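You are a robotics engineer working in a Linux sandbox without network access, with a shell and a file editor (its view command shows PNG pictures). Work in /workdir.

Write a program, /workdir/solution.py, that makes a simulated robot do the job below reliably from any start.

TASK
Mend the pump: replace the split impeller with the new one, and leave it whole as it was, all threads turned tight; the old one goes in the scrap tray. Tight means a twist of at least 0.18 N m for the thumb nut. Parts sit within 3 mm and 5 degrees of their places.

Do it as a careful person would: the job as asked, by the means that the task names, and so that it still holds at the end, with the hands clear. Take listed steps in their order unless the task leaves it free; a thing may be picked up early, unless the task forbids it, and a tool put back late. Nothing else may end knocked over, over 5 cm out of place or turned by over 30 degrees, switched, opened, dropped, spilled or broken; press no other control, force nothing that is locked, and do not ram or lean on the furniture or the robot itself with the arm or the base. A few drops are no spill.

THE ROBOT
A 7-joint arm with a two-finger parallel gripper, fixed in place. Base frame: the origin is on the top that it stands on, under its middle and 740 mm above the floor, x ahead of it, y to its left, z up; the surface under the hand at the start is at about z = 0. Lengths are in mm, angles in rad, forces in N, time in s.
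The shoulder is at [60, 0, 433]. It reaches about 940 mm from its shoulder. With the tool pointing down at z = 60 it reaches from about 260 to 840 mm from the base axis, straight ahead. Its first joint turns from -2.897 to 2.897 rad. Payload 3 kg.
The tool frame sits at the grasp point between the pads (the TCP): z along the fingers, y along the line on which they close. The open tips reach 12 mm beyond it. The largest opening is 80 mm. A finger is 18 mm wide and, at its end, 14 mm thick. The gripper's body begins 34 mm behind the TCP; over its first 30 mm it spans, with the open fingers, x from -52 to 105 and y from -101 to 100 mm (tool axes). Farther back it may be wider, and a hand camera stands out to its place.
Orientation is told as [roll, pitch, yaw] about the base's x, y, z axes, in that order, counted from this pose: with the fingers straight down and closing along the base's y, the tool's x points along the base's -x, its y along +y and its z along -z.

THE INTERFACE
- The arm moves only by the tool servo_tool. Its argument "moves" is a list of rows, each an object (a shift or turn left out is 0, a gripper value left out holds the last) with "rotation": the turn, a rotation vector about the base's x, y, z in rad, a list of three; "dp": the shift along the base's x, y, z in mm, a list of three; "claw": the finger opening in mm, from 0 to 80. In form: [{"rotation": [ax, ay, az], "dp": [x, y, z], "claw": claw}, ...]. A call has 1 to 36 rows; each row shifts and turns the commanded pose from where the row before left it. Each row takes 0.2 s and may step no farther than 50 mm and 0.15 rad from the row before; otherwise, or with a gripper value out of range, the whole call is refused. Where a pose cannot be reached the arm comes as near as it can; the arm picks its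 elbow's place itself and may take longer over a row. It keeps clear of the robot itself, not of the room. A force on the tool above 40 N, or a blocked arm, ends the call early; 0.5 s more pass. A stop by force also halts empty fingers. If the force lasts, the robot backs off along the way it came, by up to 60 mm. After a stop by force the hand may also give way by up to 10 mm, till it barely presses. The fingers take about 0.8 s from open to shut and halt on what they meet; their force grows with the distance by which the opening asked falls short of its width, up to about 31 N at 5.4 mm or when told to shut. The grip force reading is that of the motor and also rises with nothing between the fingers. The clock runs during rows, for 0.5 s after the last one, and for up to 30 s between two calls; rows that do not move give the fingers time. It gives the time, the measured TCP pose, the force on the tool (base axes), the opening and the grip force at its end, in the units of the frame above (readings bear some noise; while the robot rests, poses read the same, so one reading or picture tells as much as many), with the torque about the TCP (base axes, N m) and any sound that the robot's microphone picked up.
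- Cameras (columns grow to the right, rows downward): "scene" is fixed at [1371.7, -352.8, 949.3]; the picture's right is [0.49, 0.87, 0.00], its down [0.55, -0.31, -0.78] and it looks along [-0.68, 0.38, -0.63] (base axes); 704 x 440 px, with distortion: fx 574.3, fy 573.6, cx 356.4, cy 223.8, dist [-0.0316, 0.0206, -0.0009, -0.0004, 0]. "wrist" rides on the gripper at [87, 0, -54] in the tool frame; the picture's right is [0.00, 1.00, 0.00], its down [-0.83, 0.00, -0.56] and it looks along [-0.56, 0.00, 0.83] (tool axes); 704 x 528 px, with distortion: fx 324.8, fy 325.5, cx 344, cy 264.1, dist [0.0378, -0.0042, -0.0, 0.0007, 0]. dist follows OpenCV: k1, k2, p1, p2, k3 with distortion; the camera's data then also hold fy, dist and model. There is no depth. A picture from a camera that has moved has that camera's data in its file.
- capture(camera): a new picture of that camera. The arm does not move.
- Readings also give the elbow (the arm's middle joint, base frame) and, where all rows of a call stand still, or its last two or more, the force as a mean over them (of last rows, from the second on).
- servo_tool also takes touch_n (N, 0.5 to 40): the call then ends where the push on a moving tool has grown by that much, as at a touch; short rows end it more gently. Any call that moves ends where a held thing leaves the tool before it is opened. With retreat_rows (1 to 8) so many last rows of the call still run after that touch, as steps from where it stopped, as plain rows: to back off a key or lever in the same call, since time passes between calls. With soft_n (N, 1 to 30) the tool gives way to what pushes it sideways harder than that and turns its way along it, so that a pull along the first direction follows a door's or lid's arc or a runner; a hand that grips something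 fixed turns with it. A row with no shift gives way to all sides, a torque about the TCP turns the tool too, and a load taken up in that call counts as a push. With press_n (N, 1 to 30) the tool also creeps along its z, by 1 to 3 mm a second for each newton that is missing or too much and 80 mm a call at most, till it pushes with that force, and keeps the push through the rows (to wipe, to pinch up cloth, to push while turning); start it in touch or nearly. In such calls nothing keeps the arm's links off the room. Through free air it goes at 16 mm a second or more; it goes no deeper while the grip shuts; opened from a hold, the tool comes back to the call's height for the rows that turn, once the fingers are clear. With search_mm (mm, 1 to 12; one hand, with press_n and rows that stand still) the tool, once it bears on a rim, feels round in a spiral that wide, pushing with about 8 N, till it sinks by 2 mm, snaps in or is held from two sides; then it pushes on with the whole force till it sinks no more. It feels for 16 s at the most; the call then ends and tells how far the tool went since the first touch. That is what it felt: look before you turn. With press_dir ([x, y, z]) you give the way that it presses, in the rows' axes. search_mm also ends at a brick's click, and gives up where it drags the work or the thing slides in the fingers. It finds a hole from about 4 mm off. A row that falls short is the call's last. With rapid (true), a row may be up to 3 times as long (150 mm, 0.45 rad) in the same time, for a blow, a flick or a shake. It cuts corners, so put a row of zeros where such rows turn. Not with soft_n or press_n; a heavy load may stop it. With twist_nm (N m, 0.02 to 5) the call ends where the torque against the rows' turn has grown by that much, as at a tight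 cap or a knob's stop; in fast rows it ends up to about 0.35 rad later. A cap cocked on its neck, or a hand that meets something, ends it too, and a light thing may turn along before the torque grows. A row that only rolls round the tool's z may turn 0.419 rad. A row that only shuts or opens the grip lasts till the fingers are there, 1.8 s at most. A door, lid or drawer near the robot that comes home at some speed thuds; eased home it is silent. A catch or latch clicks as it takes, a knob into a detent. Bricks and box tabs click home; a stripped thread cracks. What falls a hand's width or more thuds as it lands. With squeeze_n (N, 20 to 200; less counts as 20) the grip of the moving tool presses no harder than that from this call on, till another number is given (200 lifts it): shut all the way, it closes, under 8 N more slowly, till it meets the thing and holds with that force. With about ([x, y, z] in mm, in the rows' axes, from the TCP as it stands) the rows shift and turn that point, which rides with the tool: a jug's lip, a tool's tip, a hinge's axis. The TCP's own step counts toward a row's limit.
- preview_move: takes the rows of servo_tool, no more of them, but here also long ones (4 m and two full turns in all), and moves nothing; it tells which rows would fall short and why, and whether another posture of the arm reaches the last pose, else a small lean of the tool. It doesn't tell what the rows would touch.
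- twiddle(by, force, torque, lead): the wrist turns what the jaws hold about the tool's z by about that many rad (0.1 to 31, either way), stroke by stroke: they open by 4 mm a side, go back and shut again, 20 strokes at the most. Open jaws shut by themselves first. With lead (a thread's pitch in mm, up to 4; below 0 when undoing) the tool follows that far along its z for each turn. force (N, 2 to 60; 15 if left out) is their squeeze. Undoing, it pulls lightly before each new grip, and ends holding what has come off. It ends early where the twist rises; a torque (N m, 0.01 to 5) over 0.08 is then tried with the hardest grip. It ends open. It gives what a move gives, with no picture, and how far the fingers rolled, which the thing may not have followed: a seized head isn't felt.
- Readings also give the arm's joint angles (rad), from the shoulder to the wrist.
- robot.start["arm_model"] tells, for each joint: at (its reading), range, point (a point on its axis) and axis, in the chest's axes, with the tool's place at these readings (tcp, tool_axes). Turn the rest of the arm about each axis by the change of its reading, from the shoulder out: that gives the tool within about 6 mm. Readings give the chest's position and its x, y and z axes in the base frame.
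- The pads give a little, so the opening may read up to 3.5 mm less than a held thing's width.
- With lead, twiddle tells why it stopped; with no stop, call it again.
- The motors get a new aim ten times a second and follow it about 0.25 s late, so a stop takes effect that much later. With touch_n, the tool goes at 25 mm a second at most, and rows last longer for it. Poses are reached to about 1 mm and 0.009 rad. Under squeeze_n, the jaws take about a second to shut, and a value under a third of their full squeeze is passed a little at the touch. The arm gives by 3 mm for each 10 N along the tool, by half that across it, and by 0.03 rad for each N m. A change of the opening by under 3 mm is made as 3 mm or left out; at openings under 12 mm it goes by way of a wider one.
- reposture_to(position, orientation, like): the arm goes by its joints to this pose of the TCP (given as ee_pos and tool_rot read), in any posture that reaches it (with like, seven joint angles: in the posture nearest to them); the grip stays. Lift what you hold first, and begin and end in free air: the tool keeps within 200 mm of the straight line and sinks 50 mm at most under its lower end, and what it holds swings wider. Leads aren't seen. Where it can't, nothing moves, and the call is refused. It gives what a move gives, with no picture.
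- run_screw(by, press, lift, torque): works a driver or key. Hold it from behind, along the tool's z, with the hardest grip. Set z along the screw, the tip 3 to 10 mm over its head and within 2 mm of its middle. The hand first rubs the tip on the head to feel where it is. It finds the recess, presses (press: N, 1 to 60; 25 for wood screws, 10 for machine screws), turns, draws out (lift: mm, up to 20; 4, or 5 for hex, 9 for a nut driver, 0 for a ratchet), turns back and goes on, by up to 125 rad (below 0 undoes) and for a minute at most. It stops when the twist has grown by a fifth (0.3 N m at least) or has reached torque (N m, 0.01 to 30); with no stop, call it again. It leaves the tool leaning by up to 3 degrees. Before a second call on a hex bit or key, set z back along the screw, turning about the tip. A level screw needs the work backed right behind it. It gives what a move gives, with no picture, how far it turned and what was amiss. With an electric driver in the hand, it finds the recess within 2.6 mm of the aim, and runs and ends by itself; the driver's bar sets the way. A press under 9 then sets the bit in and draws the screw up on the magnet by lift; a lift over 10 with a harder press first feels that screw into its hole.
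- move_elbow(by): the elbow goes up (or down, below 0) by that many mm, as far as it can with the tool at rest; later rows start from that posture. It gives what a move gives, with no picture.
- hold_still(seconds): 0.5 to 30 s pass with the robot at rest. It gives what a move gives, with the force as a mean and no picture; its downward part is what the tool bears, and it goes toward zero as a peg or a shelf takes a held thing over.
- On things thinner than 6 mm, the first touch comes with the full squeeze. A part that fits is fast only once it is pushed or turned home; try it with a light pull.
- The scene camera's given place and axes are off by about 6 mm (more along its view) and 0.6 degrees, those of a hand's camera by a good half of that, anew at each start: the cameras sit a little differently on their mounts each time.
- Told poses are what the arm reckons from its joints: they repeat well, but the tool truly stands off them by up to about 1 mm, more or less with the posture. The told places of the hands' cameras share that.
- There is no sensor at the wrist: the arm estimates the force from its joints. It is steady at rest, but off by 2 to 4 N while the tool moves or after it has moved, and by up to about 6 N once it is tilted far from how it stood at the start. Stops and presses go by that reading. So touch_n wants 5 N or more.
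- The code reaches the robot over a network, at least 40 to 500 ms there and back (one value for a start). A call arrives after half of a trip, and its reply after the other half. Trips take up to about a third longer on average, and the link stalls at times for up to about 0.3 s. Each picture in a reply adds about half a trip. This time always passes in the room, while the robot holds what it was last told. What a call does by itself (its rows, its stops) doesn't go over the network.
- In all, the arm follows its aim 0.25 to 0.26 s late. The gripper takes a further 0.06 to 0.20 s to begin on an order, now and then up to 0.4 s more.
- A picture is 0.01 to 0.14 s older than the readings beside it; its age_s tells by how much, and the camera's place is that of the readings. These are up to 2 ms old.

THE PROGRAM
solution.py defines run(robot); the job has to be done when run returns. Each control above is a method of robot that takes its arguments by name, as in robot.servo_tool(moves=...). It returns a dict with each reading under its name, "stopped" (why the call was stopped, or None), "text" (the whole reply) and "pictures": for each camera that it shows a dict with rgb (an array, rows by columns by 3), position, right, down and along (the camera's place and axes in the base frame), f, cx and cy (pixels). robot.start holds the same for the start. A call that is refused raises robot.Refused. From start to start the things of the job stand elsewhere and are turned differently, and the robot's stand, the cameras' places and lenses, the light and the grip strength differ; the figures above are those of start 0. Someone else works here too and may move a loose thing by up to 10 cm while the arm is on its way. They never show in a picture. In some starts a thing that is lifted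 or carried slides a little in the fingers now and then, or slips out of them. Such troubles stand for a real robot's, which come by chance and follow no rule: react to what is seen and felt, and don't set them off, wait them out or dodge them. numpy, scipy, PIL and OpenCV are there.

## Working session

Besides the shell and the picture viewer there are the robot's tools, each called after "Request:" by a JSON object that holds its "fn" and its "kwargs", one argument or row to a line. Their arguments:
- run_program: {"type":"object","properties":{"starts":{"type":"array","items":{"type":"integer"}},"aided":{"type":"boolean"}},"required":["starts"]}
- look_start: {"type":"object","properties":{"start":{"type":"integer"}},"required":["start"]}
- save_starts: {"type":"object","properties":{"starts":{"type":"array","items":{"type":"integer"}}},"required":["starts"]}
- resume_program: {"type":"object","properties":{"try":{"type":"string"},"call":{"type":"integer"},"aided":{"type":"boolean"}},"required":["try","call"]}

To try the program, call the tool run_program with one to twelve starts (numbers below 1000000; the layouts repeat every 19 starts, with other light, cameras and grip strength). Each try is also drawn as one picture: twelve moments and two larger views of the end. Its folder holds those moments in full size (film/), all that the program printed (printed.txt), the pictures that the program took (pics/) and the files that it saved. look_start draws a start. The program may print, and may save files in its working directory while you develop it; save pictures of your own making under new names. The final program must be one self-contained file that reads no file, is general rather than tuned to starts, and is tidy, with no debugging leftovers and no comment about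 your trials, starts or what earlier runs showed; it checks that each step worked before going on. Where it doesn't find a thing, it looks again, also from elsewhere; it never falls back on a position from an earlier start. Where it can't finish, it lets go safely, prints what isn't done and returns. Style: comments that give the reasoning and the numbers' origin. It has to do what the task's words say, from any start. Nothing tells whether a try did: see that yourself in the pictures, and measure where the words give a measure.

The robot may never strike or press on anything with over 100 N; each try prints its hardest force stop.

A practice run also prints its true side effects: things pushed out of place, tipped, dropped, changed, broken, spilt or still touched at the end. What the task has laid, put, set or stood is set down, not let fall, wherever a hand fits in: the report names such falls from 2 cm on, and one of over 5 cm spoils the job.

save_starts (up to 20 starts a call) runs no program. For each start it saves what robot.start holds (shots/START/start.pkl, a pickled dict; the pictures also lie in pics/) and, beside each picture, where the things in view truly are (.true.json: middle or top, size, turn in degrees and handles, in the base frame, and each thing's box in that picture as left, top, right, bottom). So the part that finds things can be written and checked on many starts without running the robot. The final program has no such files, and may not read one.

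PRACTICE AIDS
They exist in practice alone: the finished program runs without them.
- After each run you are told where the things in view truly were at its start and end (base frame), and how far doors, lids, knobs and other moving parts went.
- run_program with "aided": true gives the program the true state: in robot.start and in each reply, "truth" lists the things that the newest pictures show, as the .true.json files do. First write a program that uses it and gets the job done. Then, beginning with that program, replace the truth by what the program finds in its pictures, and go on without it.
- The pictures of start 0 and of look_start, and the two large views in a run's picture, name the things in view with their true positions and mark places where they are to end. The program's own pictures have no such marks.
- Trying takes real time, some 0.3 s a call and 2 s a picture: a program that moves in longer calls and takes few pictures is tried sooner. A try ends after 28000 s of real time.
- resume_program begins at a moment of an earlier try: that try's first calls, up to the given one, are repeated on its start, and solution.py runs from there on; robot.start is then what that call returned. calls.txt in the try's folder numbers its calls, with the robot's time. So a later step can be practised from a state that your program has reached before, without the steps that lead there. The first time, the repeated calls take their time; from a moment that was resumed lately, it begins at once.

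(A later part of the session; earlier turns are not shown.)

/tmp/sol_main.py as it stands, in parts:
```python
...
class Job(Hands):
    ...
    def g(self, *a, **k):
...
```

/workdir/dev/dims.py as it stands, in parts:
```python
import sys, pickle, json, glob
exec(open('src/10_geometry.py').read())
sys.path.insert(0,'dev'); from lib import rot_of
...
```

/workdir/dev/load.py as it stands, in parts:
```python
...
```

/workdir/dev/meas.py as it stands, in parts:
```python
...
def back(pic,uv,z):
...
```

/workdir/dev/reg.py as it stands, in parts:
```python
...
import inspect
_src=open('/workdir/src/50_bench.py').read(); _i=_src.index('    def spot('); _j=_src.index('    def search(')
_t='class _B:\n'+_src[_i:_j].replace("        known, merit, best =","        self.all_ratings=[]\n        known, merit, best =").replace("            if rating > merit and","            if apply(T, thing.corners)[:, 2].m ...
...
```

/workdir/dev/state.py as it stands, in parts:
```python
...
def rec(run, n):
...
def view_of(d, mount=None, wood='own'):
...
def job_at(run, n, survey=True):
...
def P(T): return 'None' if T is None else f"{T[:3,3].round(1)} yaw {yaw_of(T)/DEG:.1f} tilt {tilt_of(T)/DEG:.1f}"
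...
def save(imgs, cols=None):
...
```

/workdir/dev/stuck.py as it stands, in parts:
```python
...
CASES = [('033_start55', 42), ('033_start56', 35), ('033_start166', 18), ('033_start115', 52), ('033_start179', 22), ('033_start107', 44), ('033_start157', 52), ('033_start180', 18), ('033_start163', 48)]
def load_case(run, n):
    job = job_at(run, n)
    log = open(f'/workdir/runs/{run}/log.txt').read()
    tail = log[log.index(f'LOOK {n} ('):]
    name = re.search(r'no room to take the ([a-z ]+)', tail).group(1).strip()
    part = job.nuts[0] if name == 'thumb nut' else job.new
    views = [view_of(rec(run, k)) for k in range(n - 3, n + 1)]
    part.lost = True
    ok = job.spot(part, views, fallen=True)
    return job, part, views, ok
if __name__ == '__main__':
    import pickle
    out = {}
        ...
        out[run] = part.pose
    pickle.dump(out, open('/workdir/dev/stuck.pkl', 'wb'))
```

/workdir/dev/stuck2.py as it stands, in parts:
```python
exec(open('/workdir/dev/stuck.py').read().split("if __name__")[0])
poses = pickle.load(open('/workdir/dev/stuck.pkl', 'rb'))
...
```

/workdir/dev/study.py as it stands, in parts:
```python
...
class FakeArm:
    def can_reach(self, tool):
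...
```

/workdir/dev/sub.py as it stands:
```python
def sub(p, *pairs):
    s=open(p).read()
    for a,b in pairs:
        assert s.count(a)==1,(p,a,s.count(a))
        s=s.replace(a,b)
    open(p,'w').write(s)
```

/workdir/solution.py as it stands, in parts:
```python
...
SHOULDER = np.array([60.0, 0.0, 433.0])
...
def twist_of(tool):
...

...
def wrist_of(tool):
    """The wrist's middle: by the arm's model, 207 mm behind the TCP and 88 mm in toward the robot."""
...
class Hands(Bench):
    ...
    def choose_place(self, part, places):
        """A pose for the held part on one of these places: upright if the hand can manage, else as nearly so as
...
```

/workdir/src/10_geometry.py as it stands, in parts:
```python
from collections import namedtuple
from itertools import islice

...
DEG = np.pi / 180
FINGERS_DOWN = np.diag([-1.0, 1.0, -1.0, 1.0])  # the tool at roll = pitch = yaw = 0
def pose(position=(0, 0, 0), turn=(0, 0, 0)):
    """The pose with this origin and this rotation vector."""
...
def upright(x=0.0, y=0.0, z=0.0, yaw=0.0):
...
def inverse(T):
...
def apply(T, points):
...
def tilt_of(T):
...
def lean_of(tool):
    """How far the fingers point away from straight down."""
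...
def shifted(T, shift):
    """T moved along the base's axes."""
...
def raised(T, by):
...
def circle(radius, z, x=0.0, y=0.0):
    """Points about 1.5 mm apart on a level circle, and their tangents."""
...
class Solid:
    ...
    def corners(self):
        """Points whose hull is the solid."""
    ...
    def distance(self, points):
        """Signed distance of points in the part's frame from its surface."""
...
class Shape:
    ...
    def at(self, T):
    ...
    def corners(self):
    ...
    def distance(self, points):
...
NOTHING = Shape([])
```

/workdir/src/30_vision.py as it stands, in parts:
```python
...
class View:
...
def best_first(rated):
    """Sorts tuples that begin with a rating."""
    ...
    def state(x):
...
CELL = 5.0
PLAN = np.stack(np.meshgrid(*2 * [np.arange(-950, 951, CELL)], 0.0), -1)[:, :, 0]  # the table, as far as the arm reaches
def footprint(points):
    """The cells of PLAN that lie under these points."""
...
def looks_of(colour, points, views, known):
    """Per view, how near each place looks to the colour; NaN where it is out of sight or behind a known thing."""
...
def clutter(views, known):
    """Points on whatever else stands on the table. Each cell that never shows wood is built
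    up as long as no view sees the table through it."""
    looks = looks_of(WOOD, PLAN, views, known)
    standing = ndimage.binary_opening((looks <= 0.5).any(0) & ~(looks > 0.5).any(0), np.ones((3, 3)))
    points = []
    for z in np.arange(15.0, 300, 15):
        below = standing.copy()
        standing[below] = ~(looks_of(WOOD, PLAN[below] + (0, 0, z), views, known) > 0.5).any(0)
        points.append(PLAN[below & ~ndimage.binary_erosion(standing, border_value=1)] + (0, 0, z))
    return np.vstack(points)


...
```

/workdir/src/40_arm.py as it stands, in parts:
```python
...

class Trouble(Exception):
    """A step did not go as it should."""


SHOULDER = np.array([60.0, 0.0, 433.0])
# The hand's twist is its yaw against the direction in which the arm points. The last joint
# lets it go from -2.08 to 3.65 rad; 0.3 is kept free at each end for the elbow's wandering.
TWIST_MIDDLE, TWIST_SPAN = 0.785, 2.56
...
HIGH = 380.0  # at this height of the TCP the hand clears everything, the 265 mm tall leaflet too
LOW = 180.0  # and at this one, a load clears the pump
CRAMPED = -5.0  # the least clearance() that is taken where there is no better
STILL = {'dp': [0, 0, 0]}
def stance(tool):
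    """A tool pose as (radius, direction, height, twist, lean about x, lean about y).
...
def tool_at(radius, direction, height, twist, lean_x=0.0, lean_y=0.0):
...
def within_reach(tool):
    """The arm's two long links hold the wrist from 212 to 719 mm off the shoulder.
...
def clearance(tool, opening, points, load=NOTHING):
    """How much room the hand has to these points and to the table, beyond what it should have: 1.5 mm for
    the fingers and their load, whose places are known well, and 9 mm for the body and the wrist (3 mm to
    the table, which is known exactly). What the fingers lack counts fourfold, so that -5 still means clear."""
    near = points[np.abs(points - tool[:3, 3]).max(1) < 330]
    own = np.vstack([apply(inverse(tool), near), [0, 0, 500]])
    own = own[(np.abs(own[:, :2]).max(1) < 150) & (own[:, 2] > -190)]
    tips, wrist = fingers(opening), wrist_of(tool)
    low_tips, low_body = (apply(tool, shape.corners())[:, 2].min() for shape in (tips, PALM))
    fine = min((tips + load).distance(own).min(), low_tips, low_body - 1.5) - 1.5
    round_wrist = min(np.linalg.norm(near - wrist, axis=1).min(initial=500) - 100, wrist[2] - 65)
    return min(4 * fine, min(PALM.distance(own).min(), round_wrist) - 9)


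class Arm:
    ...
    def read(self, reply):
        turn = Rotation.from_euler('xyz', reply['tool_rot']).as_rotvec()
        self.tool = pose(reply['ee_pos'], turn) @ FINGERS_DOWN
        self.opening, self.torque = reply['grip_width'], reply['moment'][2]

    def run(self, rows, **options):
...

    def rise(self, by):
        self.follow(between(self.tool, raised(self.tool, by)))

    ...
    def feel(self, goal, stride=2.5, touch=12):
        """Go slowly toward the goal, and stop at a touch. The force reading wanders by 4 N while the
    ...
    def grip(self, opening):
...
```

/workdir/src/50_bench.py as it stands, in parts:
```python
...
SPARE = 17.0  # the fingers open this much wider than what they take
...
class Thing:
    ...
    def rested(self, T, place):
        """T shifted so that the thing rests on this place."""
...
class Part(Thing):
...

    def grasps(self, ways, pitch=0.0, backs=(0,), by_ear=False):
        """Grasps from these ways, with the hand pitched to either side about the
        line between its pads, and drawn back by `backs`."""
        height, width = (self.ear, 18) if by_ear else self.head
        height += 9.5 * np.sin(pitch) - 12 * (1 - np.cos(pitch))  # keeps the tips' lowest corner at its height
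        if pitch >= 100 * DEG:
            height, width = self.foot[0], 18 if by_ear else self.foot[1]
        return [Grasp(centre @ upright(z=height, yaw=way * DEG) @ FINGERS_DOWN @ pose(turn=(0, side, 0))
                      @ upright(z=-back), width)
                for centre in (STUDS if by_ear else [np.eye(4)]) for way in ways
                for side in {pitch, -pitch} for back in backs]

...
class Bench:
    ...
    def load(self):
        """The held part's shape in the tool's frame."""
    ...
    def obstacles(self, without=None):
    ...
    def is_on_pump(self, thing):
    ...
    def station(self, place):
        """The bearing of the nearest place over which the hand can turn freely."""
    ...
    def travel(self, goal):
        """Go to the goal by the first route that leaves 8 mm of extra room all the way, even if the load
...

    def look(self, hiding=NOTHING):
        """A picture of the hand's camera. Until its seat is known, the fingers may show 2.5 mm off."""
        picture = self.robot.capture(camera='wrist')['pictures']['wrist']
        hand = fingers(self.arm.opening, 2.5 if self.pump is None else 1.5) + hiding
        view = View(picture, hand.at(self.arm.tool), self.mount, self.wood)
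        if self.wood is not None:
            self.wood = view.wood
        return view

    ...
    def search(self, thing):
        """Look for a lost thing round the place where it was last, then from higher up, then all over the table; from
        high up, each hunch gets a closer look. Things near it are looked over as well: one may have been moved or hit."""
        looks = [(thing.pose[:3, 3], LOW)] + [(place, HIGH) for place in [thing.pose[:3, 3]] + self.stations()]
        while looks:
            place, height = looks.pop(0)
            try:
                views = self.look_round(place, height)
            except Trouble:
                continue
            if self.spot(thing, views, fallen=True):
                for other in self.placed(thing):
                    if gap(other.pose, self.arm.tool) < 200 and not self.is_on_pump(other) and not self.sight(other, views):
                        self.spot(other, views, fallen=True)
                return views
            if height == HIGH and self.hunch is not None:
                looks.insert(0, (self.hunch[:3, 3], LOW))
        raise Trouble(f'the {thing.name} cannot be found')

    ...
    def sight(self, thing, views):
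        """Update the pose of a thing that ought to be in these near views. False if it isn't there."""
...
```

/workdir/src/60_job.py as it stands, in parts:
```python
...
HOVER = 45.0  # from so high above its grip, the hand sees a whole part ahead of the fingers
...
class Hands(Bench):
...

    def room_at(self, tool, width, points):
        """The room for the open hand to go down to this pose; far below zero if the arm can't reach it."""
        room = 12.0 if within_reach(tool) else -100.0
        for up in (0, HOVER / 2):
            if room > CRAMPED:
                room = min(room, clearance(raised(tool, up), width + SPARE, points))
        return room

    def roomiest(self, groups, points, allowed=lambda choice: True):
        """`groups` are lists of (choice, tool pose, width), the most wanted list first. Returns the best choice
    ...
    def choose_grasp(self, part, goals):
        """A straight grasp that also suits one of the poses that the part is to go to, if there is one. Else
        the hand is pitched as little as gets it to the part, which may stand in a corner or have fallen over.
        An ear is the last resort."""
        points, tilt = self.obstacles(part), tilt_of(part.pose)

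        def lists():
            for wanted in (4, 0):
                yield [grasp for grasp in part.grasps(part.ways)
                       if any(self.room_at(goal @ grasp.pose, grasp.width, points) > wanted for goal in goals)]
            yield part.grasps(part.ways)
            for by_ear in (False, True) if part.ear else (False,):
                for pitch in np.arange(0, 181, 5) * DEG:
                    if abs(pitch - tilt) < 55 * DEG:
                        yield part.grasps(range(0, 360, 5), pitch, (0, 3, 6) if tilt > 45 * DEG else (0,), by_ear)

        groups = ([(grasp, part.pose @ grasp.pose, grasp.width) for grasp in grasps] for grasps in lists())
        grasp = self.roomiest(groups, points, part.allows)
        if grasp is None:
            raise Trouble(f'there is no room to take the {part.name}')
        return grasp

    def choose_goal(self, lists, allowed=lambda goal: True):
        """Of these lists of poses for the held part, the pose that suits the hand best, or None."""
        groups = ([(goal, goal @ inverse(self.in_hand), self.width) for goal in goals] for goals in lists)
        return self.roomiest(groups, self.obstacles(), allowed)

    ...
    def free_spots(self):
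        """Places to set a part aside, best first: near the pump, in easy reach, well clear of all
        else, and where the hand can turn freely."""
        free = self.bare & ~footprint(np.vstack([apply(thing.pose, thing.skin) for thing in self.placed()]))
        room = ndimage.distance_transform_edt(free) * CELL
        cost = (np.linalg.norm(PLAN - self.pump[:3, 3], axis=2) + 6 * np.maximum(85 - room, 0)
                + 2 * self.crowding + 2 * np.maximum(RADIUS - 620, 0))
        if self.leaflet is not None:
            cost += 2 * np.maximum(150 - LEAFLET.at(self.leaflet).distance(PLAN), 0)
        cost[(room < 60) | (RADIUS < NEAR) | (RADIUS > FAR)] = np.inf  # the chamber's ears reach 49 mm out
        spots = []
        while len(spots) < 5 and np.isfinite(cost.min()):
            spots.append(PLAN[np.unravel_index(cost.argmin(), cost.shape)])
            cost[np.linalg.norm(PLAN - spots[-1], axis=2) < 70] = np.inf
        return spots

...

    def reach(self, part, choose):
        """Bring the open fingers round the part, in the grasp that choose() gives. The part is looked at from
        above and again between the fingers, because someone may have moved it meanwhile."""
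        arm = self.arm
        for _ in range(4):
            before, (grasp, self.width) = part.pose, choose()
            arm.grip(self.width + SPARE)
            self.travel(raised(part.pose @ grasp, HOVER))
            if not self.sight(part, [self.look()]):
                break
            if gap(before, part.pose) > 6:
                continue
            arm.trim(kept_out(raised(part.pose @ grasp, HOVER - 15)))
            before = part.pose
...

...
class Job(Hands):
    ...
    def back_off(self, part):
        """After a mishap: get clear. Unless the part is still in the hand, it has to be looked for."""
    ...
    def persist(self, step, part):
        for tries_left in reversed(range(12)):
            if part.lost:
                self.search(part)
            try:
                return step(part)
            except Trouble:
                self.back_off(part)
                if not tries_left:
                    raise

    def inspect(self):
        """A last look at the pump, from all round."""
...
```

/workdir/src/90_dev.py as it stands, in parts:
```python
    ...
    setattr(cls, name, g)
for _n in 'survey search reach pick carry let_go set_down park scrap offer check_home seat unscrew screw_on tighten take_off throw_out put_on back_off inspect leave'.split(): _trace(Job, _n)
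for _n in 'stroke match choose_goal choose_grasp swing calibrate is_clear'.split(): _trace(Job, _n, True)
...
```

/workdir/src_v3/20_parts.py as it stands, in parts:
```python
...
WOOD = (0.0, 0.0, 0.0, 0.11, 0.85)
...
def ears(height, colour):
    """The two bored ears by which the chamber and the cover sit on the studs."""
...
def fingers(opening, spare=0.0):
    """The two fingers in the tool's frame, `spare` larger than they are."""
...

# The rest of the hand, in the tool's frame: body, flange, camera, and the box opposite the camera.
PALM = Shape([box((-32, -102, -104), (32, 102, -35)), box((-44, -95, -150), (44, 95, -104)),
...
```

```bash
cd /workdir; pkill -f study.py; rm -rf src_v4; cp -r src src_v4; python3 - <<'EOF'
exec(open('dev/sub.py').read())
sub('src/40_arm.py',
('''class Trouble(Exception):
    """A step did not go as it should."""
''', '''class Trouble(Exception):
    """A step did not go as it should."""


class DeadEnd(Trouble):
    """And there is no use in trying it again."""
'''),
("CRAMPED = -5.0", "CRAMPED = -6.0"),
('''the fingers and their load, whose places are known well, and 9 mm for the body and the wrist (3 mm to
    the table, which is known exactly). What the fingers lack counts fourfold, so that -5 still means clear."""''',
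 '''the fingers and their load, whose places are known well, and 8 mm for the body and the wrist (3 mm to
    the table, which is known exactly). What the fingers lack counts fourfold, so that -6 still means clear."""'''),
("round_wrist) - 9)", "round_wrist) - 8)"),
('''        self.opening, self.torque = reply['grip_width'], reply['moment'][2]
''', '''        self.opening, self.torque, self.joints = reply['grip_width'], reply['moment'][2], reply['joint angles']
'''),
('''    def rise(self, by):
''', '''    def lift_elbow(self):
        """Go to the posture with the elbow on top, in which the third and fifth joints stand at zero."""
        now, (_, direction, _, twist, _, _) = self.robot.hold_still(seconds=0.5), stance(self.tool)
        try:
            self.read(self.robot.reposture_to(position=now['ee_pos'], orientation=now['tool_rot'],
                                              like=[direction, 0, 0, self.joints[3], 0, self.joints[5], -twist]))
        except self.robot.Refused as refusal:
            raise Trouble(f'the elbow cannot be lifted ({refusal})')

    def rise(self, by):
'''))
sub('src/50_bench.py',
('''    def look(self, hiding=NOTHING):
''', '''    def unwind(self):
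        """Work near the robot makes the elbow wander to one side. Left there, the third joint comes to its
        stop at 2.86 rad. In the usual posture it stays within 1.2; beyond that the arm is reset, high up."""
        if abs(self.arm.joints[2]) > 1.2:
            self.travel(tool_at(*self.station(self.arm.tool[:3, 3]), HIGH, TWIST_MIDDLE))
            self.arm.lift_elbow()

    def look(self, hiding=NOTHING):
'''),
("raise Trouble(f'the {thing.name} cannot be found')", "raise DeadEnd(f'the {thing.name} cannot be found')"))
sub('src/60_job.py',
('''    def room_at(self, tool, width, points):
        """The room for the open hand to go down to this pose; far below zero if the arm can't reach it."""
        room = 12.0 if within_reach(tool) else -100.0
        for up in (0, HOVER / 2):
            if room > CRAMPED:
                room = min(room, clearance(raised(tool, up), width + SPARE, points))
        return room
''', '''    def room_at(self, tool, width, points, spare=SPARE):
        """The room for the open hand to go down to this pose; far below zero if the arm can't reach it.
        A leaning hand may reach under something, so its way is checked up to the pump's height."""
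        room = 12.0 if within_reach(tool) else -100.0
        for up in range(0, 120 if lean_of(tool) > 3 * DEG else 40, 20):
            if room > CRAMPED:
                room = min(room, clearance(raised(tool, up), width + spare, points))
        return room
'''),
('''        An ear is the last resort."""
        points, tilt = self.obstacles(part), tilt_of(part.pose)
''', '''        An ear is the last resort. None if there is no room, or if the part has rolled under the pump's outlet or ears."""
        points, tilt = self.obstacles(part), tilt_of(part.pose)
        if not self.is_on_pump(part) and any(part.shape.at(raised(part.pose, up)).distance(points).min() < -3
                                             for up in range(40, 80, 10)):
            return None
'''),
('''        grasp = self.roomiest(groups, points, part.allows)
        if grasp is None:
            raise Trouble(f'there is no room to take the {part.name}')
        return grasp
''', '''        return self.roomiest(groups, points, part.allows)

    def pushes(self, part, points):
        """Ways to push a part along with the shut fingers, each as poses of the hand from first to last. Those
        come first that bring it farthest from all that is tall; 110 mm off, the hand can turn any way."""
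        skin, ways = apply(part.pose, part.skin), []
        space = ndimage.distance_transform_edt(self.top & ~footprint(points[points[:, 2] > 30])) * CELL
        for heading in np.arange(0, 360, 20) * DEG:
            way, middle = np.array([np.cos(heading), np.sin(heading), 0]), apply(part.pose, [part.middle])
            for length in range(10, 70, 10):
                if part.shape.at(shifted(part.pose, way * length + (0, 0, 2))).distance(points).min() < -1:
                    break
                before, after = (space[footprint(middle + way * run)].clip(max=110)[0] for run in (0, length))
                if after > before + 5 and length % 30 == 0:
                    ways.append((after, way, length))
        for _, way, length in best_first(ways):
            # The tips reach so far down the part's side, and so far beside its middle.
            for depth, aside, pitch, yaw in product((14, 7), (0, 8, -8), (0, 15, 30, -15, -30), range(0, 360, 15)):
                level = skin[:, 2].max() - depth
                tool = upright(yaw=yaw * DEG) @ pose(turn=(0, pitch * DEG, 0)) @ FINGERS_DOWN
                aim = np.r_[skin[skin[:, 2] > level, :2].mean(0), level] + aside * np.cross(way, (0, 0, 1))
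                tool = shifted(tool, aim - np.r_[apply(tool, (0, 0, 12))[:2], apply(tool, SHUT.corners())[:, 2].min()])
                while SHUT.distance(apply(inverse(tool), skin)).min() < 3:
                    tool = shifted(tool, -3 * way)
                yield [shifted(tool, way * run) for run in np.linspace(0, length + 3, 3)]
'''),
('''    def reach(self, part, choose):
''', '''    def nudge(self, part):
        """Push a part out of a corner where it can't be taken, and see where it has gone."""
        arm, points = self.arm, self.obstacles(part)
        for push in self.pushes(part, points):
            if all(self.room_at(tool, 0, points, spare=0) > CRAMPED for tool in push) and arm.can_reach(push[0]):
                arm.grip(0)
                self.travel(raised(push[0], HOVER))
                if arm.feel(push[0], stride=4) < 3:
                    arm.feel(push[-1])
                arm.feel(raised(arm.tool, HOVER), stride=4, touch=20)
                part.lost = True
                return self.search(part)
        raise DeadEnd(f'there is no room to take the {part.name}')

    def reach(self, part, choose):
'''),
('''            before, (grasp, self.width) = part.pose, choose()
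''', '''            before, choice = part.pose, choose()
            if choice is None:
                self.nudge(part)
                continue
            grasp, self.width = choice
'''),
('''        for tries_left in reversed(range(12)):
            if part.lost:
                self.search(part)
            try:
                return step(part)
            except Trouble:
                self.back_off(part)
                if not tries_left:
                    raise
''', '''        for tries_left in reversed(range(12)):
            try:
                if part.lost:
                    self.search(part)
                self.unwind()
                return step(part)
            except Trouble as trouble:
                self.back_off(part)
                if not tries_left or isinstance(trouble, DeadEnd):
                    raise
'''))
sub('src/10_geometry.py', ("import islice", "import islice, product"))
sub('src/20_parts.py', ('''# The rest of the hand''', '''SHUT = fingers(0)
# The rest of the hand'''))
sub('src/90_dev.py', ("'survey search reach pick", "'survey search nudge reach pick"))
EOF
./build.sh; grep -n "no room" -B12 runs/033_start174/log.txt | sed -n 1,30p | cut -c1-200
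```

```text
1794 solution.py
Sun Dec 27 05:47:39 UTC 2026
159-      ~fit 0.53 moved [-0.9  0.8 -0.1] [ 0.1  0.6 -0. ]
160-      ~fit 0.50 moved [-2.1 -1.   0.4] [-1.6 -4.1 -0.3]
161-      ~fit 0.56 moved [ 2.3  1.4 -0.3] [ 0.3  0.5 -0.4]
162-      ~fit 0.55 moved [-1.3 -2.9 -0.2] [0.1 0.6 0.3]
163-      ~fit 0.25 moved [-1.5  0.8  0.1] [-1.6 -2.2 -0.1]
164-    match(thumb nut) -> [130.9 736.1  31.5] yaw 179.6 tilt 179.3
165-    >91  3 [-1.   1.4 -0.3]  -> [133.4, 734.9, 34.9] [0.016, -0.445, 2.428] w 34.2 F [2.2, 0.2, 2.5] Mz 0.16 q3 0.12 q7 -1.571
166-    >92  3 [-0.5 -0.4  0.1]  -> [132.4, 734.6, 34.9] [0.016, -0.445, 2.428] w 34.2 F [2.3, 0.2, 2.6] Mz 0.19 q3 0.122 q7 -1.571
167-  >93  1 [0. 0. 0.]  -> [132.3, 734.6, 34.8] [0.007, -0.44, 2.431] w 16.6 F [2.1, 0.3, 2.5] Mz 0.23 q3 0.119 q7 -1.569
168-  >94  3 [ 0.  0. 10.] {'touch_n': 16} -> [132.5, 734.2, 44.9] [0.007, -0.44, 2.431] w 16.6 F [1.8, 0.0, 0.9] Mz 0.0 q3 0.119 q7 -1.566
169-park(thumb nut) call 94 t 228.2
170-  choose_goal(.) -> None
171:  !! TROUBLE there is no room to put the thumb nut down
172-back_off(thumb nut) call 94 t 228.2
173-  >95  14 [ 0.  0. 70.] {'touch_n': 20} -> [132.2, 734.0, 114.3] [0.009, -0.44, 2.431] w 16.6 F [0.4, -0.1, 0.4] Mz -0.09 q3 0.091 q7 -1.532
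174-park(thumb nut) call 95 t 237.1
175-  choose_goal(.) -> None
176:  !! TROUBLE there is no room to put the thumb nut down
177-back_off(thumb nut) call 95 t 237.1
178-  >96  14 [ 0.   0.  65.7] {'touch_n': 20} -> [132.4, 734.1, 180.5] [0.007, -0.44, 2.431] w 16.6 F [1.2, 0.2, 0.9] Mz -0.11 q3 0.061 q7 -1.485
179-park(thumb nut) call 96 t 246.4
180-  choose_goal(.) -> None
181:  !! TROUBLE there is no room to put the thumb nut down
182-back_off(thumb nut) call 96 t 246.4
183-  >97  1 [0. 0. 1.] {'touch_n': 20} -> [132.7, 734.2, 181.5] [0.007, -0.44, 2.431] w 16.6 F [0.8, 0.3, 1.1] Mz -0.06 q3 0.061 q7 -1.485
184-park(thumb nut) call 97 t 253.1
185-  choose_goal(.) -> None
186:  !! TROUBLE there is no room to put the thumb nut down
187-back_off(thumb nut) call 97 t 253.1
188-  >98  1 [0. 0. 1.] {'touch_n': 20} -> [132.6, 734.0, 182.3] [0.007, -0.44, 2.431] w 16.6 F [1.0, 0.4, 1.1] Mz -0.02 q3 0.061 q7 -1.484
```

```bash
cd /workdir; cat > dev/t174.py <<'EOF'
exec(open('/workdir/dev/state.py').read())
job = job_at('033_start174', 20); part = job.nuts[0]
job.arm.can_reach = lambda tool: True
job.sight(part, [view_of(rec('033_start174', 20))])
job.arm.tool = pose((132.3, 734.6, 34.8), Rotation.from_euler('xyz', [0.007, -0.44, 2.431]).as_rotvec()) @ FINGERS_DOWN
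job.held, job.in_hand, job.width = part, inverse(job.arm.tool) @ part.pose, 17.2
print(P(job.in_hand), job.in_hand[:3, :3].round(2))
spots = job.free_spots(); print(spots); pts = job.obstacles()
def tilted(angle): return inverse(job.in_hand) @ pose(turn=(0, angle, 0)) @ job.in_hand
for angle in range(90, 185, 5):
    best = best_first((job.room_at(g @ inverse(job.in_hand), 17.2, pts), lean_of(g @ inverse(job.in_hand)) / DEG, side, tilt_of(g) / DEG) for side in (angle, -angle) for yaw in range(0, 360, 40) for g in [part.rested(upright(yaw=yaw * DEG) @ tilted(side * DEG), spots[0])])
    print(angle, np.round(best[0], 1))
EOF
python3 dev/t174.py
```

```text
[-0.4 -0.3  3.8] yaw 137.2 tilt 24.8 [[-0.7  -0.58  0.42]
 [ 0.64 -0.76  0.  ]
 [ 0.32  0.27  0.91]]
[array([240., 390.,   0.]), array([290., 440.,   0.]), array([ 25., 375.,   0.]), array([320., 505.,   0.]), array([310., 370.,   0.])]
90 [-100.   114.8   90.    90. ]
95 [-100.   109.8   95.    95. ]
100 [-100.   104.8  100.   100. ]
105 [  12.    50.2 -105.   105. ]
110 [  12.    45.2 -110.   110. ]
115 [  12.    40.2 -115.   115. ]
120 [  12.    35.2 -120.   120. ]
125 [  12.    30.2 -125.   125. ]
130 [  12.    25.2 -130.   130. ]
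135 [  12.    20.2 -135.   135. ]
140 [  12.    15.2 -140.   140. ]
145 [  12.    10.2 -145.   145. ]
150 [  12.     5.2 -150.   150. ]
155 [  12.     0.3 -155.   155. ]
160 [  12.     4.8 -160.   160. ]
165 [  12.     9.8 -165.   165. ]
170 [  12.    14.8 -170.   170. ]
175 [ 12.   29.8 175.  175. ]
180 [ 12.   24.8 180.  179.6]
```

```bash
cd /workdir; sed -i '/^for angle in range(90/,$d' dev/t174.py; cat >> dev/t174.py <<'EOF'
for yaw in range(0, 360, 40):
    goal = part.rested(upright(yaw=yaw * DEG) @ tilted(-110 * DEG), spots[0])
    x, y, _ = apply(goal, (0, 0, part.head[0]))
    tool = upright(x, y, 25, np.arctan2(goal[1, 2], goal[0, 2])) @ pose(turn=(0, 45 * DEG, 0)) @ FINGERS_DOWN
    T = goal @ inverse(job.in_hand)
    print(yaw, job.room_at(T, 17.2, pts), twist_of(T).round(2), 'cam up', T[2, 0].round(2), job.room_at(tool, 26, pts), twist_of(tool).round(2), np.linalg.norm(wrist_of(tool) - SHOULDER).round())
t = time.time(); print(P(job.choose_place(part, spots)), time.time() - t)
EOF
python3 dev/t174.py; grep -n "def choose_place" -A22 runs/033_start174/solution.py | tail -14
```

```text
[-0.4 -0.3  3.8] yaw 137.2 tilt 24.8 [[-0.7  -0.58  0.42]
 [ 0.64 -0.76  0.  ]
 [ 0.32  0.27  0.91]]
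[array([240., 390.,   0.]), array([290., 440.,   0.]), array([ 25., 375.,   0.]), array([320., 505.,   0.]), array([310., 370.,   0.])]
0 -98.84317359221146 2.69 cam up 0.71 3.9246578030975705 -0.43 551.0
40 -100.0 3.41 cam up 0.71 -28.32039179021052 0.25 559.0
80 -100.0 -2.15 cam up 0.71 -30.983547669291397 0.93 512.0
120 -4.363346238665784 -1.44 cam up 0.71 -30.969143315695078 1.62 451.0
160 12.0 -0.76 cam up 0.71 -60.518459298624805 2.33 412.0
200 -10.323350915424541 -0.08 cam up 0.71 -100.55580314952266 3.04 385.0
240 -33.896422292487784 0.59 cam up 0.71 -100.0 3.76 402.0
280 -30.99264341679944 1.27 cam up 0.71 -100.0 -1.81 440.0
320 -31.90879994794693 1.97 cam up 0.71 12.0 -1.11 494.0
1225-                return True
1226-            x, y, _ = apply(goal, (0, 0, part.head[0]))
1227-            tool = upright(x, y, 25, np.arctan2(goal[1, 2], goal[0, 2])) @ pose(turn=(0, 45 * DEG, 0)) @ FINGERS_DOWN
1228-            return self.room_at(tool, part.head[1], self.obstacles()) > 5 and self.arm.can_reach(tool)
1229-
1230-        goal = self.choose_goal(([part.rested(upright(yaw=yaw * DEG) @ tilted(side * DEG), place)
1231-                                  for yaw in range(0, 360, 20) for side in {angle, -angle}]
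1232-                                 for angle in range(0, 130, 5) if not part.rocks < angle < 80 for place in places), leads_on)
1233-        if goal is None:
1234-            raise Trouble(f'there is no room to put the {part.name} down')
1235-        return goal
1236-
1237-    def free_spots(self):
1238-        """Places to set a part aside, best first: near the pump, in easy reach, well clear of allTraceback (most recent call last):
  File "/workdir/dev/t174.py", line 16, in <module>
    t = time.time(); print(P(job.choose_place(part, spots)), time.time() - t)
                             ~~~~~~~~~~~~~~~~^^^^^^^^^^^^^
  File "/workdir/src/60_job.py", line 115, in choose_place
    raise Trouble(f'there is no room to put the {part.name} down')
Trouble: there is no room to put the thumb nut down
```

```bash
cd /workdir; python3 - <<'EOF'
exec(open('dev/sub.py').read())
sub('src/60_job.py',
('''        goal = self.choose_goal(([part.rested(upright(yaw=yaw * DEG) @ tilted(side * DEG), place)
                                  for yaw in range(0, 360, 20) for side in {angle, -angle}]
                                 for angle in range(0, 130, 5) if not part.rocks < angle < 80 for place in places), leads_on)
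        if goal is None:
            raise Trouble(f'there is no room to put the {part.name} down')
        return goal
''', '''        def lists(angles):
            return ([part.rested(upright(yaw=yaw * DEG) @ tilted(side * DEG), place)
                     for yaw in range(0, 360, 20) for side in {angle, -angle}] for angle in angles for place in places)

        goal = self.choose_goal(lists(angle for angle in range(0, 130, 5) if not part.rocks < angle < 80), leads_on)
        if goal is None:  # then any way will do, for now
            goal = self.choose_goal(lists(range(0, 181, 10)))
        if goal is None:
            raise DeadEnd(f'there is no room to put the {part.name} down')
        return goal
'''),
('''        """Places to set a part aside, best first: near the pump, in easy reach, well clear of all
        else, and where the hand can turn freely."""
''', '''        """Places to set the held part aside, best first: near the pump, in easy reach, well clear of all
        else, and where the hand can turn freely. A hand that has to lean needs twice the room."""
        wanted = 85 if lean_of(self.in_hand) < 20 * DEG else 170
'''),
("np.maximum(85 - room, 0)", "np.maximum(wanted - room, 0)"))
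EOF
./build.sh; python3 dev/t174.py | tail -12
cat > dev/stuck3.py <<'EOF'
exec(open('/workdir/dev/stuck.py').read().split("if __name__")[0])
poses = pickle.load(open('/workdir/dev/stuck.pkl', 'rb'))
for run, n in CASES[int(sys.argv[1])::2]:
    job = job_at(run, n); job.arm.can_reach = lambda tool: True
    log = open(f'/workdir/runs/{run}/log.txt').read()
    name = re.search(r'no room to take the ([a-z ]+)', log[log.index(f'LOOK {n} ('):]).group(1).strip()
    part = job.nuts[0] if name == 'thumb nut' else job.new
    part.pose, part.lost = poses[run], False
    t = time.time(); g = job.choose_grasp(part, []); t1 = time.time()
    points = job.obstacles(part); out = None; k = 0
    if g is None:
        for k, push in enumerate(job.pushes(part, points)):
            if all(job.room_at(tool, 0, points, spare=0) > CRAMPED for tool in push):
                out = P(inverse(job.pump) @ push[0] @ FINGERS_DOWN), (inverse(job.pump) @ push[-1])[:3, 3].round(); break
    print(run, name, P(inverse(job.pump) @ part.pose), 'grasp', g is not None, f'{t1 - t:.0f}s', 'push', k, out, f'{time.time() - t1:.0f}s', flush=True)
EOF
export OMP_NUM_THREADS=1; python3 dev/stuck3.py 0 > dev/o0.txt & python3 dev/stuck3.py 1 > dev/o1.txt; wait; cat dev/o0.txt dev/o1.txt
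```

```text
1799 solution.py
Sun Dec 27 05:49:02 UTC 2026
 [ 0.32  0.27  0.91]]
[array([300., 330.,   0.]), array([-70., 350.,   0.]), array([-155.,  375.,    0.]), array([-215.,  420.,    0.]), array([-265.,  370.,    0.])]
0 -99.30924702935846 2.89 cam up 0.71 12.0 -0.24 539.0
40 -100.0 3.62 cam up 0.71 12.0 0.44 531.0
80 -100.0 -1.95 cam up 0.71 -22.285606165097263 1.12 475.0
120 -71.82609110230017 -1.25 cam up 0.71 -7.748223868501114 1.82 425.0
160 8.101930214496534 -0.57 cam up 0.71 -95.62601899924684 2.53 390.0
200 9.84301602995481 0.1 cam up 0.71 -79.46676871849321 3.25 374.0
240 9.835532808443272 0.78 cam up 0.71 -100.0 -2.32 400.0
280 -17.417961052280504 1.46 cam up 0.71 -82.95644539794719 -1.61 436.0
320 -60.17384934150309 2.17 cam up 0.71 -35.91746469553749 -0.92 494.0
[-276.8  360.2   20.8] yaw -67.1 tilt 105.0 1.3710355758666992
033_start55 thumb nut [-11.1  50.6   9.3] yaw -89.7 tilt 0.0 grasp False 15s push 12959 None 149s
033_start166 thumb nut [-0.8 67.5  8.8] yaw 179.0 tilt 77.9 grasp False 39s push 0 None 1s
033_start179 thumb nut [ 174.3 -241.6   12.8] yaw -138.8 tilt 89.6 grasp False 0s push 893 ('[ 201.2 -228.2   27.2] yaw 75.1 tilt 30.0', array([ 142., -207.,   27.])) 8s
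033_start157 new impeller [-20.4  85.3  -0. ] yaw 0.4 tilt 0.0 grasp False 17s push 0 None 3s
033_start163 thumb nut [ 256.4 -180.8   13.4] yaw -43.3 tilt 92.1 grasp False 12s push 7 ('[ 205.3 -170.3   23.6] yaw 104.9 tilt 0.0', array([ 268., -170.,   24.])) 2s
033_start56 thumb nut [-48.6  -5.    9.7] yaw -150.3 tilt 0.0 grasp False 13s push 11519 None 121s
033_start115 new impeller [69.3 27.   9.9] yaw 57.8 tilt 0.0 grasp False 15s push 10799 None 152s
033_start107 new impeller [-64.6 -36.5   9.6] yaw 30.8 tilt 0.0 grasp False 13s push 5380 ('[-58.3 -74.3  32.7] yaw 59.5 tilt 30.0', array([-89., -19.,  33.])) 65s
033_start180 thumb nut [ 38.9 128.4  34.6] yaw -109.3 tilt 153.2 grasp False 49s push 12239 None 135s
```

```bash
cd /workdir; cat > dev/stuck4.py <<'EOF'
exec(open('/workdir/dev/stuck.py').read().split("if __name__")[0])
poses = pickle.load(open('/workdir/dev/stuck.pkl', 'rb')); imgs = []
for run, n in [c for c in CASES if c[0][9:] in ('166', '157', '115', '180', '55', '179')]:
    job = job_at(run, n); c = poses[run][:3, 3]; img = np.full((400, 400, 3), 255, np.uint8)
    px = lambda p: (int(200 + p[0] - c[0]), int(200 - p[1] + c[1]))
    for p in PLAN[~job.top & (np.abs(PLAN - c).max(2) < 200)]: cv2.circle(img, px(p), 2, (220, 220, 220), -1)
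    for p in job.obstacles(): 
        if np.abs(p - c).max() < 200 and p[2] > 12: img[px(p)[::-1]] = (0, 0, 255)
    for p in sorted(job.clutter, key=lambda p: p[2]): cv2.circle(img, px(p), 2, (255, int(max(0, 255 - 2.5 * p[2])), 0), -1)
    cv2.circle(img, (200, 200), 13, (0, 160, 0), 2); cv2.putText(img, run, (5, 15), 0, 0.5, (0, 0, 0)); img[:, -1] = img[-1] = 0; imgs.append(img)
save(imgs, 3)
EOF
python3 dev/stuck4.py
```

```text
(no output)
```

View /workdir/dev/m.png

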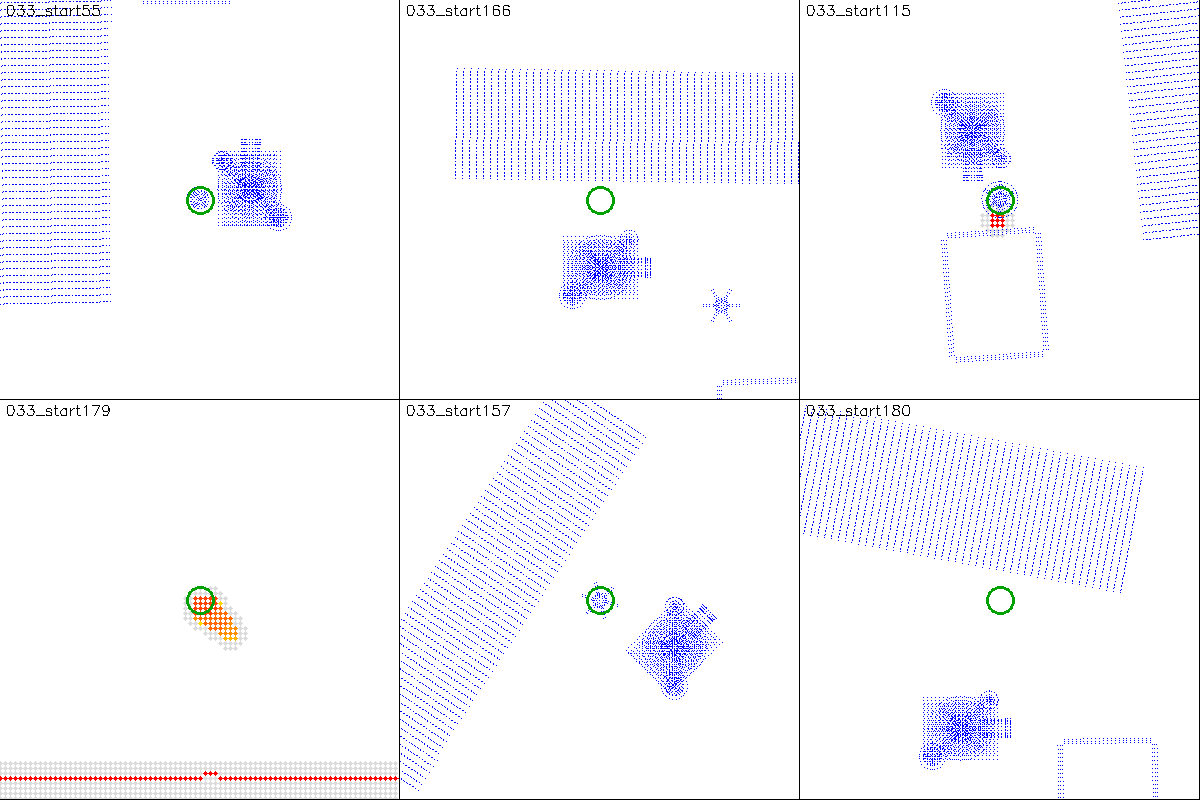

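```bash
cd /workdir; python3 - <<'EOF'
exec(open('dev/sub.py').read())
s = open('src/60_job.py').read()
a, b = s.index('    def pushes('), s.index('    def choose_goal(')
s = s[:a] + '''    def pushes(self, part, points):
        """Ways to push a part along with a fingertip: the hand's opening, and its poses from first to last. Those come
        first that bring it farthest from all that is tall (110 mm off, the hand can turn any way) and from the pump."""
        space = ndimage.distance_transform_edt(self.top & ~footprint(points[points[:, 2] > 30])) * CELL
        worth = np.minimum(space, 110) + 0.5 * np.linalg.norm(PLAN - self.pump[:3, 3], axis=2) * (space > 0)
        skin, middle, ways = apply(part.pose, part.skin), apply(part.pose, [part.middle]), []
        for heading in np.arange(0, 360, 20) * DEG:
            way = np.array([np.cos(heading), np.sin(heading), 0])
            for length in range(10, 70, 10):
                if part.shape.at(shifted(part.pose, way * length + (0, 0, 2))).distance(points).min() < -1:
                    break
                gain = worth[footprint(middle + way * length)][0] - worth[footprint(middle)][0]
                if gain > 5 and length % 30 == 0:
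                    ways.append((gain, way, length))
        for _, way, length in best_first(ways):
            # The tip reaches `depth` down the part's side. It is that of both fingers, shut, or of either, wide open.
            for depth, (opening, y), pitch, yaw in product((14, 7), ((0, 0), (78, 47), (78, -47)),
                                                           (0, 15, -15, 30, -30, 45), range(0, 360, 15)):
                tool = upright(yaw=yaw * DEG) @ pose(turn=(0, pitch * DEG, 0)) @ FINGERS_DOWN
                tip = apply(tool, [(u, y + v, 12) for u in (-9.5, 9.5) for v in ((-7, 7) if y else (-15, 15))])
                upper = skin[skin[:, 2] > skin[:, 2].max() - depth]
                tool = shifted(tool, np.r_[(upper.mean(0) - tip.mean(0))[:2], upper[:, 2].min() - tip[:, 2].min()])
                behind = np.ptp(tip @ way) / 2 + upper.mean(0) @ way - (upper @ way).min() + 4
                yield opening, [shifted(tool, way * (run - behind)) for run in np.linspace(0, length + 4, 3)]

''' + s[b:]
open('src/60_job.py', 'w').write(s)
sub('src/60_job.py',
('''        for push in self.pushes(part, points):
            if all(self.room_at(tool, 0, points, spare=0) > CRAMPED for tool in push) and arm.can_reach(push[0]):
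                arm.grip(0)
''', '''        for opening, push in self.pushes(part, points):
            if (all(self.room_at(tool, opening, points, spare=0) > CRAMPED for tool in push)
                    and self.room_at(push[0], opening, apply(part.pose, part.skin), spare=0) > 0 and arm.can_reach(push[0])):
                arm.grip(opening)
'''),
('''        A leaning hand may reach under something, so its way is checked up to the pump's height."""
        room = 12.0 if within_reach(tool) else -100.0
''', '''        A leaning hand may reach under something, so its way is checked up to the pump's height."""
        room = min(clearance(tool, width + spare, points[::20]), 12) if within_reach(tool) else -100  # a quick test first
'''),
('''            for by_ear in (False, True) if part.ear else (False,):
                for pitch in np.arange(0, 181, 5) * DEG:
                    if abs(pitch - tilt) < 55 * DEG:
                        yield part.grasps(range(0, 360, 5), pitch, (0, 3, 6) if tilt > 45 * DEG else (0,), by_ear)
''', '''            full = [(0, back) for back in ((0, 3, 6) if tilt > 45 * DEG else (0,))]
            slight = list(product((0, 6, -6), (4, 8)))  # the pads reach 9 mm to each side, and 12 mm on
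            for by_ear, offsets in [(False, full)] + [(True, full)] * bool(part.ear) + [(False, slight)]:
                for pitch in np.arange(0, 181, 5) * DEG:
                    if abs(pitch - tilt) < 55 * DEG:
                        yield part.grasps(range(0, 360, 5), pitch, offsets, by_ear)
'''),
('''        An ear is the last resort. None if there is no room, or if the part has rolled under the pump's outlet or ears."""''',
 '''        After that comes an ear, and last a slight hold with the pads' edges. None if there is no room at all,
        or if the part has rolled under the pump's outlet or ears."""'''))
sub('src/50_bench.py',
('''    def grasps(self, ways, pitch=0.0, backs=(0,), by_ear=False):
        """Grasps from these ways, with the hand pitched to either side about the
        line between its pads, and drawn back by `backs`."""''',
'''    def grasps(self, ways, pitch=0.0, offsets=((0, 0),), by_ear=False):
        """Grasps from these ways, with the hand pitched to either side about the line
        between its pads, and then moved by `offsets`: to the side, and back."""'''),
("@ upright(z=-back), width)", "@ upright(aside, 0, -back), width)"),
("for side in {pitch, -pitch} for back in backs]", "for side in {pitch, -pitch} for aside, back in offsets]"))
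sub('src/20_parts.py', ("SHUT = fingers(0)\n", ""))
sub('src/30_vision.py',
('''    """Points on whatever else stands on the table. Each cell that never shows wood is built
    up as long as no view sees the table through it."""
    looks = looks_of(WOOD, PLAN, views, known)
    standing = ndimage.binary_opening((looks <= 0.5).any(0) & ~(looks > 0.5).any(0), np.ones((3, 3)))
    points = []
    for z in np.arange(15.0, 300, 15):
        below = standing.copy()
        standing[below] = ~(looks_of(WOOD, PLAN[below] + (0, 0, z), views, known) > 0.5).any(0)
''', '''    """Points on whatever else stands on the table. Each cell that never shows wood is built up as long as no
    view sees the table through it, and one shows something that is not known (or none can see it at all)."""
    def is_filled(points):
        looks = looks_of(WOOD, points, views, known)
        return (looks <= 0.5).any(0) & ~(looks > 0.5).any(0)

    standing, points = ndimage.binary_opening(is_filled(PLAN), np.ones((3, 3))), []
    for z in np.arange(15.0, 300, 15):
        below = standing.copy()
        level = PLAN[below] + (0, 0, z)
        standing[below] = is_filled(level) | np.isnan(looks_of(WOOD, level, views, NOTHING)).all(0)
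'''))
sub('dev/stuck3.py', ('''        for k, push in enumerate(job.pushes(part, points)):
            if all(job.room_at(tool, 0, points, spare=0) > CRAMPED for tool in push):
                out = ''', '''        for k, (opening, push) in enumerate(job.pushes(part, points)):
            if all(job.room_at(tool, opening, points, spare=0) > CRAMPED for tool in push) and job.room_at(push[0], opening, apply(part.pose, part.skin), spare=0) > 0:
                out = opening, '''), ("g is not None,", "g and P(g.pose @ FINGERS_DOWN),"))
EOF
./build.sh; export OMP_NUM_THREADS=1; python3 dev/stuck3.py 0 > dev/o0.txt & python3 dev/stuck3.py 1 > dev/o1.txt; wait; cat dev/o0.txt dev/o1.txt
```

```text
1806 solution.py
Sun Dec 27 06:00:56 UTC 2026
033_start55 thumb nut [-11.1  50.6   9.3] yaw -89.7 tilt 0.0 grasp None 10s push 16415 None 21s
033_start166 thumb nut [-0.8 67.5  8.8] yaw 179.0 tilt 77.9 grasp None 9s push 2591 None 3s
033_start179 thumb nut [ 174.3 -241.6   12.8] yaw -138.8 tilt 89.6 grasp None 0s push 80 (0, '[ 185.1 -203.    27.3] yaw 120.1 tilt 30.0', array([ 136., -244.,   27.])) 2s
033_start157 new impeller [-20.4  85.3  -0. ] yaw 0.4 tilt 0.0 grasp None 10s push 2591 None 7s
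033_start163 thumb nut [ 256.4 -180.8   13.4] yaw -43.3 tilt 92.1 grasp [-9.8 -1.7  2.3] yaw 10.0 tilt 125.0 8s push 0 None 0s
033_start56 thumb nut [-48.6  -5.    9.7] yaw -150.3 tilt 0.0 grasp None 9s push 15551 None 20s
033_start115 new impeller [69.3 27.   9.9] yaw 57.8 tilt 0.0 grasp None 17s push 12959 None 38s
033_start107 new impeller [-64.6 -36.5   9.6] yaw 30.8 tilt 0.0 grasp [-8.6 -4.  33. ] yaw 25.0 tilt 35.0 15s push 0 None 0s
033_start180 thumb nut [ 38.9 128.4  34.6] yaw -109.3 tilt 153.2 grasp [ 1.5 -2.5 -7.6] yaw 120.0 tilt 160.0 17s push 0 None 0s
```

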